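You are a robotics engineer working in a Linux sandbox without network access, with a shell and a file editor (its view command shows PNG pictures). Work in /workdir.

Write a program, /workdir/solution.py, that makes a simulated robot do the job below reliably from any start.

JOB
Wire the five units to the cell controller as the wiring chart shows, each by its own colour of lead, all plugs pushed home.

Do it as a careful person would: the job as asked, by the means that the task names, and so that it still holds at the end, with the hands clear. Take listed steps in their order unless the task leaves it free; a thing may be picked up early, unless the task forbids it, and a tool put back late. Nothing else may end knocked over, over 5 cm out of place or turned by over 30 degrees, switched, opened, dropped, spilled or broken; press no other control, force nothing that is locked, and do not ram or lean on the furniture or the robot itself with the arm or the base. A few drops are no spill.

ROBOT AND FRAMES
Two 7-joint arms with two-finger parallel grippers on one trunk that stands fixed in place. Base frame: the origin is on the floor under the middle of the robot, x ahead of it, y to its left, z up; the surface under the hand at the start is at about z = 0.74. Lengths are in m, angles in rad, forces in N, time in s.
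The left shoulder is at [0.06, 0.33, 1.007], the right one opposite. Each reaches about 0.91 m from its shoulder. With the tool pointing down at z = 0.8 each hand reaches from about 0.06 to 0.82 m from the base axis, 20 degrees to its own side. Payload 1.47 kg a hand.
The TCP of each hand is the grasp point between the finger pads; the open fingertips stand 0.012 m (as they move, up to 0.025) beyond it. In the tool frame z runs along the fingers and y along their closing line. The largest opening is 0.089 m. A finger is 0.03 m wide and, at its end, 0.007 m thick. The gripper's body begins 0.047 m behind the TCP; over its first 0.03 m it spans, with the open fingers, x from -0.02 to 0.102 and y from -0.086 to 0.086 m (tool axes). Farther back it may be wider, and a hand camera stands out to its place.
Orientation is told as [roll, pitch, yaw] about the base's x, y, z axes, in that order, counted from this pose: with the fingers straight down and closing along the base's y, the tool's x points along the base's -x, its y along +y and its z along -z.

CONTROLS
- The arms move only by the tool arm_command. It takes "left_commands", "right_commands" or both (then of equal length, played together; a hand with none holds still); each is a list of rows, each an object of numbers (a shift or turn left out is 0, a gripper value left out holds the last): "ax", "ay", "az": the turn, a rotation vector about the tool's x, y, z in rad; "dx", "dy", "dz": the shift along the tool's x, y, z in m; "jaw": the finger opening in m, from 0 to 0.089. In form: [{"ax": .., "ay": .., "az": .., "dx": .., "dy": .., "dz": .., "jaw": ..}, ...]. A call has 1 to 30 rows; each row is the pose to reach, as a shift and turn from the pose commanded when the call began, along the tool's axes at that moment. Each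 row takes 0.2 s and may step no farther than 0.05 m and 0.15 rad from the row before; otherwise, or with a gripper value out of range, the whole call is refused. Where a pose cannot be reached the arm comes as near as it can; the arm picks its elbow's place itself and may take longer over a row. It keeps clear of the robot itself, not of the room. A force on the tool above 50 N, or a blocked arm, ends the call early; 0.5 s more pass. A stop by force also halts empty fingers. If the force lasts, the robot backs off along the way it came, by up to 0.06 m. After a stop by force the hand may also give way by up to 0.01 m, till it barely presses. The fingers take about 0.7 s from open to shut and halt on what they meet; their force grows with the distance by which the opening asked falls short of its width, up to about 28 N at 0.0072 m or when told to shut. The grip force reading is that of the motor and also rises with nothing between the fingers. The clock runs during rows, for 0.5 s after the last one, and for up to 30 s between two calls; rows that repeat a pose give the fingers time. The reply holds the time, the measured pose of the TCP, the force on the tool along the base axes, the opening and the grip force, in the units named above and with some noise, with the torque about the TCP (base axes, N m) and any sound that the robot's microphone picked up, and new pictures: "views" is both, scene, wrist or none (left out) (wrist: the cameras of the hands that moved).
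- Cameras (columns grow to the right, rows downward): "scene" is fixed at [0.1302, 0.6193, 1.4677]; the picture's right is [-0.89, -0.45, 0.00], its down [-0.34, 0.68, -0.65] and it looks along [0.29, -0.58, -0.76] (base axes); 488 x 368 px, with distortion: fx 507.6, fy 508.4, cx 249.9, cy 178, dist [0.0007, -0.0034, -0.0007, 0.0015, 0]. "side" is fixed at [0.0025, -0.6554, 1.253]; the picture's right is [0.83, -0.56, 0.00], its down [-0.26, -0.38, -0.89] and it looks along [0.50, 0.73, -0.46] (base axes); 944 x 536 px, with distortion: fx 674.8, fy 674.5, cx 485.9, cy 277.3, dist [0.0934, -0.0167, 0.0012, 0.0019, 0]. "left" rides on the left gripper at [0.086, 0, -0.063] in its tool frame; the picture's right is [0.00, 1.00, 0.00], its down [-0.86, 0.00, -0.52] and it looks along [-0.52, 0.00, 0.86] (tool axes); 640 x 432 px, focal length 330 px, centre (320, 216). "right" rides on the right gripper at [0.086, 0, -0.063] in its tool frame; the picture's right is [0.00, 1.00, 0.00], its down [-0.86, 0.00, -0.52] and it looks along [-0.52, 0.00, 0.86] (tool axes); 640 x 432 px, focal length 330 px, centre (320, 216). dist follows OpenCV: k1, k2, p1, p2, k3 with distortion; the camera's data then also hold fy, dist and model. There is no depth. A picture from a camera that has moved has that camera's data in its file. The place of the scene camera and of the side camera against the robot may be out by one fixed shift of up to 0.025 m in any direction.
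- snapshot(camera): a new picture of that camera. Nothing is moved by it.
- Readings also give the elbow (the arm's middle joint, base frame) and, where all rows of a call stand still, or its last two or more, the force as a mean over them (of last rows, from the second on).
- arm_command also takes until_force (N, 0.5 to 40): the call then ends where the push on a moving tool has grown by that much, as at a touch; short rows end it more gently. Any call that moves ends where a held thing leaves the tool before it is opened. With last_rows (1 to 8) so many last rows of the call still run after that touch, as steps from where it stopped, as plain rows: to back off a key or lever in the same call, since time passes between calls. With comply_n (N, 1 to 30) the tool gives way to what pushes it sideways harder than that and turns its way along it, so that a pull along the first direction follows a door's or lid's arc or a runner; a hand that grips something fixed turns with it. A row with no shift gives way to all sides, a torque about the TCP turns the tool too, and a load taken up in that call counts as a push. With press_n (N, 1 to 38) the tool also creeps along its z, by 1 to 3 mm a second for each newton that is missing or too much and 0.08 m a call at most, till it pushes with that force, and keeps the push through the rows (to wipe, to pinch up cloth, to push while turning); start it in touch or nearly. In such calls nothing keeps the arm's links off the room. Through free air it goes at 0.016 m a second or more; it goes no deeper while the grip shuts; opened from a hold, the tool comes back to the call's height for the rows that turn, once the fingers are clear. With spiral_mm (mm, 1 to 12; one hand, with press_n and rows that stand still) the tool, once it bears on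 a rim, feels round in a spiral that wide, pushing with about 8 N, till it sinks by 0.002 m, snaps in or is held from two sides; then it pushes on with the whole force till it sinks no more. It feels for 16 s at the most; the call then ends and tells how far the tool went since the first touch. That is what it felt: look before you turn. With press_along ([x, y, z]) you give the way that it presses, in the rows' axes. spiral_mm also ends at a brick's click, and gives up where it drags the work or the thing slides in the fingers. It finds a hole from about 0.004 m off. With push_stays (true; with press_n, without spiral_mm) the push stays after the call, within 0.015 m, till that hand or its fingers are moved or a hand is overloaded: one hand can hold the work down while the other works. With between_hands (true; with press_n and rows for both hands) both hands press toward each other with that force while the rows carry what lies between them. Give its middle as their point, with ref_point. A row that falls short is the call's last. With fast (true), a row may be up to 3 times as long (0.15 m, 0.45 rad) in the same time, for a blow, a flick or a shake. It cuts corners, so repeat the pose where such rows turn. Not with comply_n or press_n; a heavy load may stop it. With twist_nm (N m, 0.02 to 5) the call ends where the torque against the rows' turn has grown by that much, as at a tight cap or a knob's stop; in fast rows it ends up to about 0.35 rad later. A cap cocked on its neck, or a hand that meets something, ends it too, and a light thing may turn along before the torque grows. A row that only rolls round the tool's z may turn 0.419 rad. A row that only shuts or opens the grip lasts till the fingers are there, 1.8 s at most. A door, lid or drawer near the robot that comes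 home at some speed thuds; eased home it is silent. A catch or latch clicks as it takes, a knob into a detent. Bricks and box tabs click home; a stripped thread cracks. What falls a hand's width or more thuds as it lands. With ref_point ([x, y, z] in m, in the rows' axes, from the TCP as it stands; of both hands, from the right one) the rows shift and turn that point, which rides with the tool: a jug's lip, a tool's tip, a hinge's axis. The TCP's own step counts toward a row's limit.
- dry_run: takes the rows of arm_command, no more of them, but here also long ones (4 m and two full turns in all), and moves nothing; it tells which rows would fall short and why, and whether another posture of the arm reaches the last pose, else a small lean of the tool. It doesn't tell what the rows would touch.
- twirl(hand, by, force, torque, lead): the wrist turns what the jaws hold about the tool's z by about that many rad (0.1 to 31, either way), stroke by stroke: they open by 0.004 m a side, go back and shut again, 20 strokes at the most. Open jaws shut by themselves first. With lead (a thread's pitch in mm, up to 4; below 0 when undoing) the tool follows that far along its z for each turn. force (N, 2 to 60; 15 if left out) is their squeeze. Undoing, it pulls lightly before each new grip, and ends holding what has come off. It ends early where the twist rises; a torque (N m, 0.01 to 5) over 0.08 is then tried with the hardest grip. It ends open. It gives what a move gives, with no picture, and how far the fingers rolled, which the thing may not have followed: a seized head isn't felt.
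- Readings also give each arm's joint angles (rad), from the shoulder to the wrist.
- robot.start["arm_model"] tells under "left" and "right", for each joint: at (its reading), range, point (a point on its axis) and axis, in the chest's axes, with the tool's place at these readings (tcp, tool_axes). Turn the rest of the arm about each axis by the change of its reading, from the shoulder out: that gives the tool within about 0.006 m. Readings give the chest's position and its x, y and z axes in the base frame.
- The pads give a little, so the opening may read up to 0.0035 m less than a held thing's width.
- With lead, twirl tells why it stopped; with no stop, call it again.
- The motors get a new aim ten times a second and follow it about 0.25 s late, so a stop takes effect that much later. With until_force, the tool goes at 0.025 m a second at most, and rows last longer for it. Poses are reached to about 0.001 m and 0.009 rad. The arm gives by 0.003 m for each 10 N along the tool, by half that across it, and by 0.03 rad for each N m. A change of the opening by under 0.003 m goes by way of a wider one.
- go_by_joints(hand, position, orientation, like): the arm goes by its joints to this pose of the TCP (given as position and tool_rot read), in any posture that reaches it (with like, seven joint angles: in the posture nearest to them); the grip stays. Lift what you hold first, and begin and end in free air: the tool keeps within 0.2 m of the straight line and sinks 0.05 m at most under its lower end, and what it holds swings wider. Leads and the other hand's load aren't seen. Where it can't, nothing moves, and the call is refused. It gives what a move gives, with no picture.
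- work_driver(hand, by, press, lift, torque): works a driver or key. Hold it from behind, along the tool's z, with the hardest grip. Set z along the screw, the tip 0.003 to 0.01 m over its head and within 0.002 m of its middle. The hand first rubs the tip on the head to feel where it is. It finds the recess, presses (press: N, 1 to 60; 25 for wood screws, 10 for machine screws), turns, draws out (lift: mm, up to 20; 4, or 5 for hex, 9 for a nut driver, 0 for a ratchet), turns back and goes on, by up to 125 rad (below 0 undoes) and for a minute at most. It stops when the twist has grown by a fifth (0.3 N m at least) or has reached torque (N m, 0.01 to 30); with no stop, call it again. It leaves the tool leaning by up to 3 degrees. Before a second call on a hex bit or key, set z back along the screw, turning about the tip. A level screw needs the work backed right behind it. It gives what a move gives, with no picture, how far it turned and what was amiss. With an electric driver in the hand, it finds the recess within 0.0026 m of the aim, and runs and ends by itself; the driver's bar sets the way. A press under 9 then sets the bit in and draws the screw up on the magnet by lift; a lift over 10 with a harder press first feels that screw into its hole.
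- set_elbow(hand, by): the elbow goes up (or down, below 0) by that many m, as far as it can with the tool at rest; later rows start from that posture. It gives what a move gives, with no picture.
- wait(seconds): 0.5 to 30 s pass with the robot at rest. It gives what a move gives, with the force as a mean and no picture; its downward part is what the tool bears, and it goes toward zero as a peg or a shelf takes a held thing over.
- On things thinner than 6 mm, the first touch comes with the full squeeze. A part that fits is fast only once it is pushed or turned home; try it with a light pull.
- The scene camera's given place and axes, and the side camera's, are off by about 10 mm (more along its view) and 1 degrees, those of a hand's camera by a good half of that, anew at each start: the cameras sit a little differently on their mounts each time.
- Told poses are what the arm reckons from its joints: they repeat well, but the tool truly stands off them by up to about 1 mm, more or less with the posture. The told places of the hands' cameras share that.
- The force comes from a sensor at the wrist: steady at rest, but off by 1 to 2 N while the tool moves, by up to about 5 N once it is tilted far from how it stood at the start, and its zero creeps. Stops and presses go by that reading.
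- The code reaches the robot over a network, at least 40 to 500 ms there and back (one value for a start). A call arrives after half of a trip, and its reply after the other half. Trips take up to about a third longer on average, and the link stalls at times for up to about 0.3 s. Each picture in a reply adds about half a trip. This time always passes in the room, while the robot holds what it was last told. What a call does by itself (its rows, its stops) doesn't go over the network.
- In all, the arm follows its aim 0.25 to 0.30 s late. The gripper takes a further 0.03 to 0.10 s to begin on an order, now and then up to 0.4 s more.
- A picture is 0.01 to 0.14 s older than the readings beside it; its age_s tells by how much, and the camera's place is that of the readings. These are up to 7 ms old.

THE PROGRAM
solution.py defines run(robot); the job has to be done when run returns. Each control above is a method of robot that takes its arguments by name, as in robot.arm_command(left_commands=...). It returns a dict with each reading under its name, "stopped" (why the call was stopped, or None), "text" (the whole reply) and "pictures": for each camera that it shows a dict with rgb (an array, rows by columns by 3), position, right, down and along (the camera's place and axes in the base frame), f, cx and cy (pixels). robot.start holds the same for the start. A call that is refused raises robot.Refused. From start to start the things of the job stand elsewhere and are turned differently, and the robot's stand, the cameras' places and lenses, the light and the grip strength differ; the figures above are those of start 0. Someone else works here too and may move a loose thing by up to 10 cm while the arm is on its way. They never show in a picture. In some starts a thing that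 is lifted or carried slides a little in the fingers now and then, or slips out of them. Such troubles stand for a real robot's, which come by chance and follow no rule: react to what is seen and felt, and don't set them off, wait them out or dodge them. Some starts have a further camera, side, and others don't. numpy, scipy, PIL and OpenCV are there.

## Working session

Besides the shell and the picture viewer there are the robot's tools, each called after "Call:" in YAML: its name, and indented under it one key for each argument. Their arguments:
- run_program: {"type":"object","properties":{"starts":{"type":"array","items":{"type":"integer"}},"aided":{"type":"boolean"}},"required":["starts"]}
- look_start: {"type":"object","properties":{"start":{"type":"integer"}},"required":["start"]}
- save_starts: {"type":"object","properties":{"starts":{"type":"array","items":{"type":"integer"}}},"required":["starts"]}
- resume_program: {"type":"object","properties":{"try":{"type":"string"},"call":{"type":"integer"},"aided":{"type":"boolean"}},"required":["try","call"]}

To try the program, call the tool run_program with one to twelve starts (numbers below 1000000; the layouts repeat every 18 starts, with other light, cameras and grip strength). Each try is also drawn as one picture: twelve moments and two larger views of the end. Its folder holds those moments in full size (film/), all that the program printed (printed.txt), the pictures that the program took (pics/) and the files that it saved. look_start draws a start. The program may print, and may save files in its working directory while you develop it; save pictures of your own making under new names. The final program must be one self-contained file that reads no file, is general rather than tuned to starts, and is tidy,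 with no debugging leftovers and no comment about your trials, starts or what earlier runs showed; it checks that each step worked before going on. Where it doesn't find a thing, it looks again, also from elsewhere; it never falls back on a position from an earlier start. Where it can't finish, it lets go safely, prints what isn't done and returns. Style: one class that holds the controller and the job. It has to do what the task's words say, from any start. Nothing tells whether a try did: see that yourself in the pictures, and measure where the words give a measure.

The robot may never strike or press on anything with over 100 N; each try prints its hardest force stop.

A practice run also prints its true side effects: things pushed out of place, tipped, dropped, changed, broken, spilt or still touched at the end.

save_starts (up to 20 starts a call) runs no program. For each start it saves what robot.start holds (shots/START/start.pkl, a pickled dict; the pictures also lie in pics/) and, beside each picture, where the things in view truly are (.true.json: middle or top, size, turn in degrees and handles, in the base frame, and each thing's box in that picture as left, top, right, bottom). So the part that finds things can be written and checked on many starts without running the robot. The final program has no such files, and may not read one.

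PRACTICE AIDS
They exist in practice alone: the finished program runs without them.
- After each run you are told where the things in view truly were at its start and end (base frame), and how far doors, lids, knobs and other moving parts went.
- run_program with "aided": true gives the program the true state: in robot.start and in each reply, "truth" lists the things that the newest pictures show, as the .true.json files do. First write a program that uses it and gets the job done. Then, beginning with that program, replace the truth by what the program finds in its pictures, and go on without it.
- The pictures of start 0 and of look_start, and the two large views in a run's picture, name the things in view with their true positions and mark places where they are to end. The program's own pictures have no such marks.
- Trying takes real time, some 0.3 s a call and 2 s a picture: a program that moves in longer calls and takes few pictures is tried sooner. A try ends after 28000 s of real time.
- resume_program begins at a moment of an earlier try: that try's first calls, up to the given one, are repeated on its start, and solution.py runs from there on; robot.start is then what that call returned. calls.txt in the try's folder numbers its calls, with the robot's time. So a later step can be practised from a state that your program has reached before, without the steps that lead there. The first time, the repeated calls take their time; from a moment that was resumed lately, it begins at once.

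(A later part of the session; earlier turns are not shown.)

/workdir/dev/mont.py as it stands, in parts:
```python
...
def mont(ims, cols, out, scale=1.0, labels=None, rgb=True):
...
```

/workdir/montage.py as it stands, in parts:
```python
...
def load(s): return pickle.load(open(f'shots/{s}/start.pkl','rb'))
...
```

```bash
cd /workdir; ls; ls dev runs shots/0 shots/0/pics; cat dev/base.py; cat dev/sock.py
```

```text
dev
montage.py
pics
runs
shots
solution.py
start0
tmp
tr.py
dev:
base.py
geo0.py
lay.py
mont.py
sock.py

runs:
002_start1
003_start0
004_start0
004_start1
004_start10
004_start15
004_start4
004_start8
005_start0
006_start0
007_start0

shots/0:
pics
start.pkl

shots/0/pics:
000_left.json
000_left.png
000_left.true.json
000_right.json
000_right.png
000_right.true.json
000_scene.json
000_scene.png
000_scene.true.json
000_side.json
000_side.png
000_side.true.json
import numpy as np, cv2, pickle, time
from scipy.spatial.transform import Rotation as Rot
R0 = np.diag([-1.0, 1.0, -1.0])
def rot(pose): return Rot.from_euler('xyz',pose[3:]).as_matrix() @ R0
LOG=open('log.txt','w')
def log(*a): print(*a,file=LOG,flush=True)
class Dev:
    def __init__(s, robot):
        s.r=robot; s.last=robot.start; s.shots=[]; s.aim={}
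        for h in('left','right'): s.aim[h]=np.r_[s.last[h+'_position'],s.last[h+'_tool_rot']]
    def pose(s,h):
        p=np.r_[s.last[h+'_position'],s.last[h+'_tool_rot']]
        p[5]+=2*np.pi*np.round((s.aim[h][5]-p[5])/(2*np.pi)); return p
    def go(s,goals,jaw=None,step=0.035,turn=0.13,hold=1,tag='',**kw):
        goals={h:np.array(g,float) for h,g in goals.items()}
        n=1
        for h,g in goals.items():
            d=g-s.aim[h]; n=max(n,int(np.ceil(np.linalg.norm(d[:3])/step)),int(np.ceil(np.abs(d[3:]).sum()/turn)))
        paths={h:[s.aim[h]+(g-s.aim[h])*min(1,i/n) for i in range(1,n+1+hold)] for h,g in goals.items()}
        for a in range(0,n+hold,22):
            cmd={}
            for h,path in paths.items():
                Ra=rot(s.aim[h]); rows=[]
                for q in path[a:a+22]:
                    v=np.r_[Ra.T@(q[:3]-s.aim[h][:3]),Rot.from_matrix(Ra.T@rot(q)).as_rotvec()]
                    r=dict(zip(('dx','dy','dz','ax','ay','az'),map(float,v)))
                    if jaw is not None: r['jaw']=jaw
                    rows.append(r)
                cmd[h+'_commands']=rows
            k=dict(kw)
            if a+22<n+hold: k.pop('views',None)
            s.last=s.r.arm_command(**cmd,**k)
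            for h,path in paths.items():
                s.aim[h]=path[a:a+22][-1]
                if s.last['stopped'] or 'press_n' in kw or 'comply_n' in kw: s.aim[h]=s.pose(h)
            if s.last['stopped']: break
        for h in goals: s.show(h,goals[h],tag)
        for c,p in s.last.get('pictures',{}).items(): s.keep(c,p,tag,s.last.get('truth'))
        return s.last
    def show(s,h,g=None,tag=''):
        l=s.last
        log(tag,'t',l['t'],h,l[h+'_position'],l[h+'_tool_rot'],'err',np.round((s.pose(h)-g)[:3]*1000,1) if g is not None else '','F',l[h+'_force'],'w',l[h+'_gripper_width'],l[h+'_gripper_force'],'T',l[h+'_torque'],'stop',l['stopped'],{k:v for k,v in l.items() if not k.startswith(('left','right','chest')) and k not in('t','text','stopped','truth','pictures')})
    def keep(s,cam,pic,tag,truth):
        s.shots.append(dict(tag=tag,cam=cam,pic=pic,read={k:v for k,v in s.last.items() if k not in('pictures','truth')},truth=truth))
    def snap(s,cam,tag=''):
        r=s.r.snapshot(camera=cam); s.keep(cam,r['pictures'][cam],tag,r.get('truth'))
        return r
    def save(s):
        pickle.dump(s.shots,open('shots.pkl','wb'))
import numpy as np, cv2, pickle, time
from types import SimpleNamespace as NS
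from scipy.spatial.transform import Rotation as Rot
from scipy.optimize import least_squares
from scipy import ndimage
TABLE=0.74; SOCKET_Z=TABLE+0.0385
def cam(pic,c):
    A=np.array([pic['right'],pic['down'],pic['along']]).T
    return pic['position']+A@c[:3], A@Rot.from_rotvec(c[3:6]).as_matrix()
def proj(pic,c,X):
    t,A=cam(pic,c); q=(X-t)@A
    return pic['f']*q[...,:2]/np.maximum(q[...,2:],1e-3)+[pic['cx']-.5,pic['cy']-.5]
def rays(pic,c,uv):
    t,A=cam(pic,c); uv=np.asarray(uv,float)
    q=np.concatenate([(uv-[pic['cx']-.5,pic['cy']-.5])/pic['f'],np.ones(uv.shape[:-1]+(1,))],-1)
    return t,q@A.T
def onplane(pic,c,uv,z):
    t,d=rays(pic,c,uv); return t+d*((z-t[2])/d[...,2:])
def sample(im,uv):
    uv=uv.astype(np.float32)
    return cv2.remap(im,uv[...,0],uv[...,1],cv2.INTER_LINEAR,borderMode=cv2.BORDER_REPLICATE)
STEP=0.0005
def stencil(kind,blur):
    a,b=np.meshgrid(np.arange(-128,129)*STEP/5,np.arange(-118,119)*STEP/5)
    hole=(np.hypot(a,b)<0.00325) if kind=='round' else (abs(a)<0.0067)&(abs(b)<0.0047)
    rim=abs(np.maximum(abs(a)-0.0103,abs(b)-0.0091))<0.0003
    t=1-np.maximum(hole,0.8*rim).astype(np.float32)
    return cv2.GaussianBlur(t,(0,0),sigmaX=blur[0]/STEP*5,sigmaY=blur[1]/STEP*5)[3::5,3::5].copy()
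def find_sockets(pic,c,side=np.array([0,1.,0])):
    g=cv2.cvtColor(pic['rgb'],cv2.COLOR_RGB2GRAY).astype(np.float32)
    lg=np.log(g+8)
    cands=[]
    for s in (1.3,2.6,5):
        d=cv2.GaussianBlur(lg,(0,0),s*2)-cv2.GaussianBlur(lg,(0,0),s)
        pk=(d==cv2.dilate(d,np.ones((7,7))))&(d>0.06)
        v,u=np.nonzero(pk); cands+=list(zip(u,v))
    out=[]
    t,_=cam(pic,c)
    a,b=np.meshgrid(np.arange(-33,34)*STEP,np.arange(-31,32)*STEP)
    for uv in cands:
        P=onplane(pic,c,uv,SOCKET_Z)
        if not(0.25<P[0]<0.8 and abs(P[1])<0.7) or P[0]<t[0]+0.05: continue
        X=P+a[...,None]*side+b[...,None]*[0,0,1]
        q=proj(pic,c,X)
        if q.min()<-2 or q[...,0].max()>641 or q[...,1].max()>433: continue
        patch=sample(g,q)
        px=(STEP/np.linalg.norm(q[31,34]-q[31,33]),STEP/np.linalg.norm(q[32,33]-q[31,33]))
        best=None
        for kind in('round','flat'):
            T=stencil(kind,(0.7*px[0],0.7*px[1]))
            m=cv2.matchTemplate(patch,T,cv2.TM_CCOEFF_NORMED)
            _,sc,_,(i,j)=cv2.minMaxLoc(m)
            if 0<i<m.shape[1]-1 and 0<j<m.shape[0]-1 and(best is None or sc>best[0]):
                di=0.5*(m[j,i-1]-m[j,i+1])/(m[j,i-1]-2*sc+m[j,i+1]); dj=0.5*(m[j-1,i]-m[j+1,i])/(m[j-1,i]-2*sc+m[j+1,i])
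                best=(sc,kind,P+(i+di-8)*STEP*side+(j+dj-8)*STEP*np.array([0,0,1]))
        if best and best[0]>0.6:
            uv2=proj(pic,c,best[2]); out.append(NS(score=best[0],kind=best[1],uv=uv2,at=onplane(pic,c,uv2,SOCKET_Z)))
    out.sort(key=lambda o:-o.score); keep=[]
    for o in out:
        if all(np.linalg.norm(o.at-k.at)>0.008 for k in keep): keep.append(o)
    return keep
if __name__=='__main__':
  for st in (0,1,4,8,10,15):
    S=pickle.load(open(f'runs/004_start{st}/shots.pkl','rb'))
    t0=time.time(); obs=[]; pts=[]
    for k,s in enumerate(S):
        F=find_sockets(s['pic'],np.zeros(6))
        if st==4: print(s['cam'],s['tag'],' '.join(f'{o.kind[0]}{o.score:.2f}({o.at[0]:.3f},{o.at[1]:.3f})' for o in sorted(F,key=lambda o:o.at[1])))
        for o in F:
            if o.score<0.8: continue
            d=[np.hypot((o.at-p)[0]*0.5,(o.at-p)[1]) for p in pts]
            if not d or min(d)>0.022: pts.append(o.at); j=len(pts)-1
            else: j=int(np.argmin(d))
            obs.append((k,j,o.uv))
    def res(x):
        P=x[12:].reshape(-1,3); r=[]
        for k,j,uv in obs:
            c=x[:6] if S[k]['cam']=='left' else x[6:12]
            r+=list(proj(S[k]['pic'],c,P[j])-uv)
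        return np.r_[r,x[:12]/np.tile([.005]*3+[.01]*3,2)*0.3,(P[:,2]-SOCKET_Z)/0.01]
    s=least_squares(res,np.r_[np.zeros(12),np.ravel(pts)],loss='soft_l1',f_scale=0.5)
    P=s.x[12:].reshape(-1,3); o=np.argsort(-P[:,1]); P=P[o]
    print(st,'time',round(time.time()-t0,1),'n',len(obs),'rms',np.sqrt(np.mean(s.fun[:2*len(obs)]**2)).round(2),'cam',np.round(s.x[:12]*1000,1))
    print('   x',np.round(P[:,0]*1000,1),'\n   y0',P[0,1].round(4),'dy',np.round(np.diff(P[:,1])*1000,1),'\n   z',np.round(P[:,2]*1000,1))
```

View /workdir/start0/pics/000_scene.png

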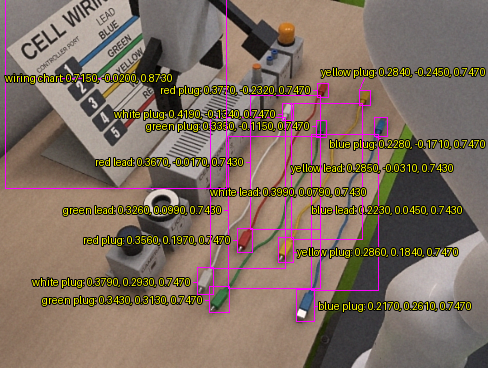

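View /workdir/start0/pics/000_side.png

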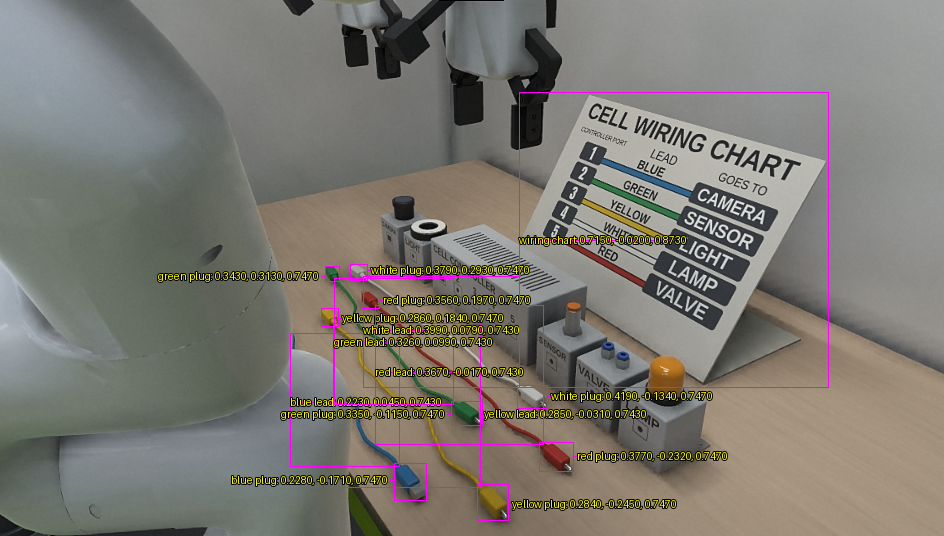

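```bash
cd /workdir; cat dev/mont.py; cat dev/lay.py | head -60; cat runs/007_start0/log.txt | cut -c1-260 | head -30; python3 -c "
import pickle,sys
sys.path.insert(0,'dev')
from mont import mont
S=pickle.load(open('runs/004_start10/shots.pkl','rb'))
print([(s['tag'],s['cam']) for s in S])
mont([s['pic']['rgb'][::-1,::-1] for s in S if s['cam']=='left'],3,'tmp/a.png',1.0,[s['tag'] for s in S if s['cam']=='left'])
print(S[0]['truth'])
"
```

```text
import sys, cv2, numpy as np
def mont(ims, cols, out, scale=1.0, labels=None, rgb=True):
    h=max(i.shape[0] for i in ims); w=max(i.shape[1] for i in ims)
    T=[]
    for k,i in enumerate(ims):
        if i.ndim==2: i=np.dstack([i]*3)
        t=np.zeros((h,w,3),np.uint8); t[:i.shape[0],:i.shape[1]]=i
        if scale!=1: t=cv2.resize(t,None,fx=scale,fy=scale,interpolation=cv2.INTER_CUBIC if scale>1 else cv2.INTER_AREA)
        if labels is not None: cv2.putText(t,str(labels[k]),(4,16),0,0.5,(255,0,255),1,cv2.LINE_AA)
        T.append(t)
    while len(T)%cols: T.append(np.zeros_like(T[0]))
    M=np.vstack([np.hstack(T[i:i+cols]) for i in range(0,len(T),cols)])
    cv2.imwrite(out,M[:,:,::-1] if rgb else M)
import sys,json; sys.path.insert(0,'dev')
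import sock, functools
from sock import *
_st=sock.stencil
@functools.lru_cache(None)
def st(kind,a,b): return _st(kind,(a*0.0001,b*0.0001))
sock.stencil=lambda k,b: st(k,max(1,min(30,round(b[0]/0.0001))),max(1,min(30,2*round(b[1]/0.0002))))
OUT={}
for s in range(18):
    d=pickle.load(open(f'shots/{s}/start.pkl','rb'))
    F=[o for h in('left','right') for o in find_sockets(d['pictures'][h],np.zeros(6)) if o.score>0.78]
    offs=np.array([0.27,0.185,0.092,0.046,0,-0.046,-0.092,-0.175,-0.25,-0.325])
    best=min(((sum(min(abs(o.at[1]-y-offs[[0,2] if o.kind=='flat' else [1,3,4,5,6,7,8,9]])) for o in F),y) for y in np.arange(-0.15,0.21,0.05)))
    x=np.median([o.at[0] for o in F]); xr=0.455+0.05*round((x-0.455)/0.05); y=round(best[1],3)
    OUT[s]=(round(xr,3),y)
    t=json.load(open(f'shots/{s}/pics/000_scene.true.json'))['things']
    print(s,len(F),f'{x:.3f} {xr:.3f} {y:.2f}',' '.join(f"{p['name'][0]}({(xr-p['centre'][0])*1000:.0f},{(p['centre'][1]-y)*1000:.0f})" for p in t if 'plug' in p['name']))
print(OUT)
table0 t 9.6 tip [0.3312 0.4207 0.7404] [0.002, 0.001, 1.564] F [0.2, -0.1, 0.5] w 0.0216 None stopped in row 12 (left hand): the force on the tool changed by as much as was asked; the commanded pose now lies on the row's line, as far along as the tool got []
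table10 t 14.2 tip [0.3296 0.4194 0.7432] [-0.176, 0.0, 1.576] F [0.3, -0.3, 0.0] w 0.0216 None stopped in row 11 (left hand): the force on the tool changed by as much as was asked; the commanded pose now lies on the row's line, as far along as the tool got []
table20 t 18.5 tip [0.3301 0.421  0.7457] [-0.347, -0.002, 1.571] F [-0.8, -0.1, 3.4] w 0.0216 None stopped in row 9 (left hand): the force on the tool changed by as much as was asked; the commanded pose now lies on the row's line, as far along as the tool got
table30 t 21.9 tip [0.3294 0.4202 0.7474] [-0.45, 0.0, 1.567] F [0.6, -0.5, 0.5] w 0.0216 None stopped in row 6 (left hand): the force on the tool changed by as much as was asked; the commanded pose now lies on the row's line, as far along as the tool got []
up t 25.2 tip [0.3008 0.3724 0.7425] [-0.321, -0.001, 1.569] F [-1.1, 2.4, 5.2] w 0.0232 None  []
down t 26.2 tip [0.3007 0.3724 0.7425] [-0.321, 0.0, 1.569] F [-1.4, 2.5, 5.3] w 0.0232 None  []
shut t 28.1 tip [0.3013 0.3715 0.7426] [-0.321, 0.0, 1.569] F [0.4, -0.3, 0.3] w 0.0 None  []
   TRUTH  [([0.228, -0.171, 0.747], -179.0, 90, [0.74, 0.755])]
lift t 31.3 tip [0.2855 0.372  0.7903] [-0.323, 0.0, 1.572] F [0.1, 0.0, 0.0] w 0.0 None  []
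   TRUTH  [([0.217, 0.261, 0.747], 1.0, 90, [0.74, 0.755]), ([0.228, -0.171, 0.747], -179.0, 90, [0.74, 0.755])]
pre t 37.8 tip [0.4608 0.4322 0.866 ] [0.007, -0.494, -0.017] F [0.2, 0.3, 0.1] w 0.0 None  []
   TRUTH  [([0.217, 0.261, 0.747], 1.0, 90, [0.74, 0.755]), ([0.228, -0.171, 0.747], -179.0, 90, [0.74, 0.755])]
-- off 0 0 t 40.0 tip [0.4634 0.4321 0.8672] [0.007, -0.494, -0.019] F [0.3, 0.3, 0.1] w 0.0 None  []
touch t 43.2 tip [0.4827 0.4314 0.8775] [0.007, -0.492, -0.019] F [0.5, -0.1, -0.1] w 0.0 None  []
spiral t 56.1 tip [0.5527 0.4306 0.9161] [0.007, -0.492, -0.019] F [0.3, 0.1, 0.1] w 0.0 None  []
   TRUTH  [([0.217, 0.261, 0.747], 1.0, 90, [0.74, 0.755]), ([0.228, -0.171, 0.747], -179.0, 90, [0.74, 0.755])]
pull5 t 59.5 tip [0.5379 0.4309 0.9077] [0.007, -0.494, -0.019] F [0.2, -0.2, 0.0] w 0.0 None  []
-- off 0.0015 0 t 67.8 tip [0.5197 0.3663 0.7998] [-0.01, -0.499, 0.008] F [-0.1, 2.7, 1.6] w 0.0 None stopped in row 11 (left hand): the force on the tool passed its limit at 56 N (the readings are from after the stop); the commanded pose is now the measured 
touch t 69.3 tip [0.5219 0.3665 0.7998] [-0.005, -0.504, 0.007] F [1.3, 2.1, 1.5] w 0.0 None stopped in row 3 (left hand): the force on the tool changed by as much as was asked; the commanded pose now lies on the row's line, as far along as the tool got ['stop
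spiral t 82.2 tip [0.5917 0.3661 0.8378] [-0.005, -0.504, 0.007] F [0.6, 0.0, -0.1] w 0.0 None  ['stops so far:1, the hardest at 56 N']
   TRUTH  [([0.217, 0.261, 0.747], 1.0, 90, [0.74, 0.755]), ([0.228, -0.171, 0.747], -179.0, 90, [0.74, 0.755])]
pull5 t 85.7 tip [0.5762 0.3657 0.8297] [-0.005, -0.504, 0.007] F [0.2, 0.0, 0.2] w 0.0 None  ['stops so far:1, the hardest at 56 N']
-- off 0 0.0025 t 90.2 tip [0.5464 0.3524 0.7939] [-0.028, -0.482, 0.019] F [1.8, 0.2, 0.0] w 0.0 None stopped in row 19 (left hand): the force on the tool passed its limit at 54 N (the readings are from after the stop); the commanded pose is now the measured 
touch t 93.4 tip [0.5689 0.3523 0.7954] [-0.021, -0.497, 0.017] F [-0.3, -0.2, 0.0] w 0.0 None  ['stops so far:2, the hardest at 56 N']
spiral t 106.3 tip [0.6392 0.3537 0.8336] [-0.021, -0.499, 0.018] F [0.6, 0.0, 0.2] w 0.0 None  ['stops so far:2, the hardest at 56 N']
   TRUTH  [([0.217, 0.261, 0.747], 1.0, 90, [0.74, 0.755]), ([0.228, -0.171, 0.747], -179.0, 90, [0.74, 0.755])]
pull5 t 109.7 tip [0.6235 0.3534 0.8248] [-0.021, -0.499, 0.018] F [0.1, 0.1, 0.3] w 0.0 None  ['stops so far:2, the hardest at 56 N']
-- off -0.002 -0.003 t 116.2 tip [0.5717 0.3399 0.7727] [-0.045, -0.464, 0.033] F [1.3, 1.0, -0.5] w 0.0 None stopped in row 3 (left hand): the force on the tool passed its limit at 53 N (the readings are from after the stop); the commanded pose is now the mea
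touch t 118.3 tip [0.5795 0.3388 0.7738] [-0.035, -0.492, 0.028] F [-0.2, 0.4, 0.6] w 0.0 None stopped in row 6 (left hand): the force on the tool changed by as much as was asked; the commanded pose now lies on the row's line, as far along as the tool got ['st
spiral t 122.6 tip [0.5884 0.337  0.7904] [0.009, -0.59, -0.025] F [-2.0, 1.2, 1.1] w 0.0 None stopped in row 2 (left hand): it sank and bears again, or is held from two sides; the commanded pose is now the measured one ['the left tool went s:[0.006, -0.0021, 
[('plugs', 'right'), ('plugs', 'left'), ('chart', 'right'), ('chart', 'left'), ('over', 'right'), ('over', 'left'), ('yaw+', 'right'), ('yaw+', 'left'), ('yaw-', 'right'), ('yaw-', 'left'), ('near', 'right'), ('near', 'left')]
[{'name': 'blue lead', 'centre': [0.372, 0.113, 0.743], 'corners': [[0.354, -0.078, 0.747], [0.354, -0.078, 0.747], [0.389, 0.304, 0.747], [0.389, 0.304, 0.747]], 'top_z': 0.748}, {'name': 'blue plug', 'centre': [0.392, 0.328, 0.747], 'size': [0.015, 0.015, 0.053], 'yaw': -5.0, 'tilt': 90, 'foot_top_z': [0.74, 0.755]}, {'name': 'blue plug', 'centre': [0.352, -0.103, 0.747], 'size': [0.015, 0.015, 0.053], 'yaw': 175.0, 'tilt': 90, 'foot_top_z': [0.74, 0.755]}, {'name': 'yellow lead', 'centre': [0.41, -0.129, 0.743], 'corners': [[0.37, 0.059, 0.747], [0.448, -0.317, 0.747], [0.448, -0.317, 0.747], [0.37, 0.059, 0.747]], 'top_z': 0.748}, {'name': 'yellow plug', 'centre': [0.366, 0.082, 0.747], 'size': [0.015, 0.015, 0.05], 'yaw': 12.0, 'tilt': 90, 'foot_top_z': [0.74, 0.755]}, {'name': 'yellow plug', 'centre': [0.453, -0.339, 0.747], 'size': [0.015, 0.015, 0.05], 'yaw': -168.0, 'tilt': 90, 'foot_top_z': [0.74, 0.755]}, {'name': 'green lead', 'centre': [0.506, 0.116, 0.744], 'corners': [[0.497, 0.308, 0.747], [0.513, -0.076, 0.749], [0.513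, -0.076, 0.749], [0.497, 0.308, 0.747]], 'top_z': 0.75}, {'name': 'green plug', 'centre': [0.495, 0.331, 0.747], 'size': [0.015, 0.015, 0.05], 'yaw': 3.0, 'tilt': 90, 'foot_top_z': [0.74, 0.755]}, {'name': 'green plug', 'centre': [0.514, -0.098, 0.75], 'size': [0.015, 0.015, 0.05], 'yaw': -179.0, 'tilt': 92, 'foot_top_z': [0.74, 0.761]}, {'name': 'red lead', 'centre': [0.534, 0.01, 0.743], 'corners': [[0.532, 0.203, 0.747], [0.536, -0.183, 0.747], [0.536, -0.183, 0.747], [0.532, 0.203, 0.747]], 'top_z': 0.748}, {'name': 'red plug', 'centre': [0.532, 0.225, 0.747], 'size': [0.015, 0.015, 0.05], 'yaw': 0.0, 'tilt': 90, 'foot_top_z': [0.74, 0.755]}, {'name': 'red plug', 'centre': [0.535, -0.205, 0.747], 'size': [0.015, 0.015, 0.05], 'yaw': 179.0, 'tilt': 90, 'foot_top_z': [0.74, 0.755]}, {'name': 'white lead', 'centre': [0.499, -0.07, 0.743], 'corners': [[0.481, 0.121, 0.747], [0.517, -0.261, 0.747], [0.517, -0.261, 0.747], [0.481, 0.121, 0.747]], 'top_z': 0.748}, {'name': 'white plug', 'centre': [0.478, 0.144, 0.747], 'size': [0.015, 0.015, 0.05], 'yaw': 5.0, 'tilt': 90, 'foot_top_z': [0.74, 0.755]}, {'name': 'white plug', 'centre': [0.519, -0.284, 0.747], 'size': [0.015, 0.015, 0.05], 'yaw': -175.0, 'tilt': 90, 'foot_top_z': [0.74, 0.755]}]
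```

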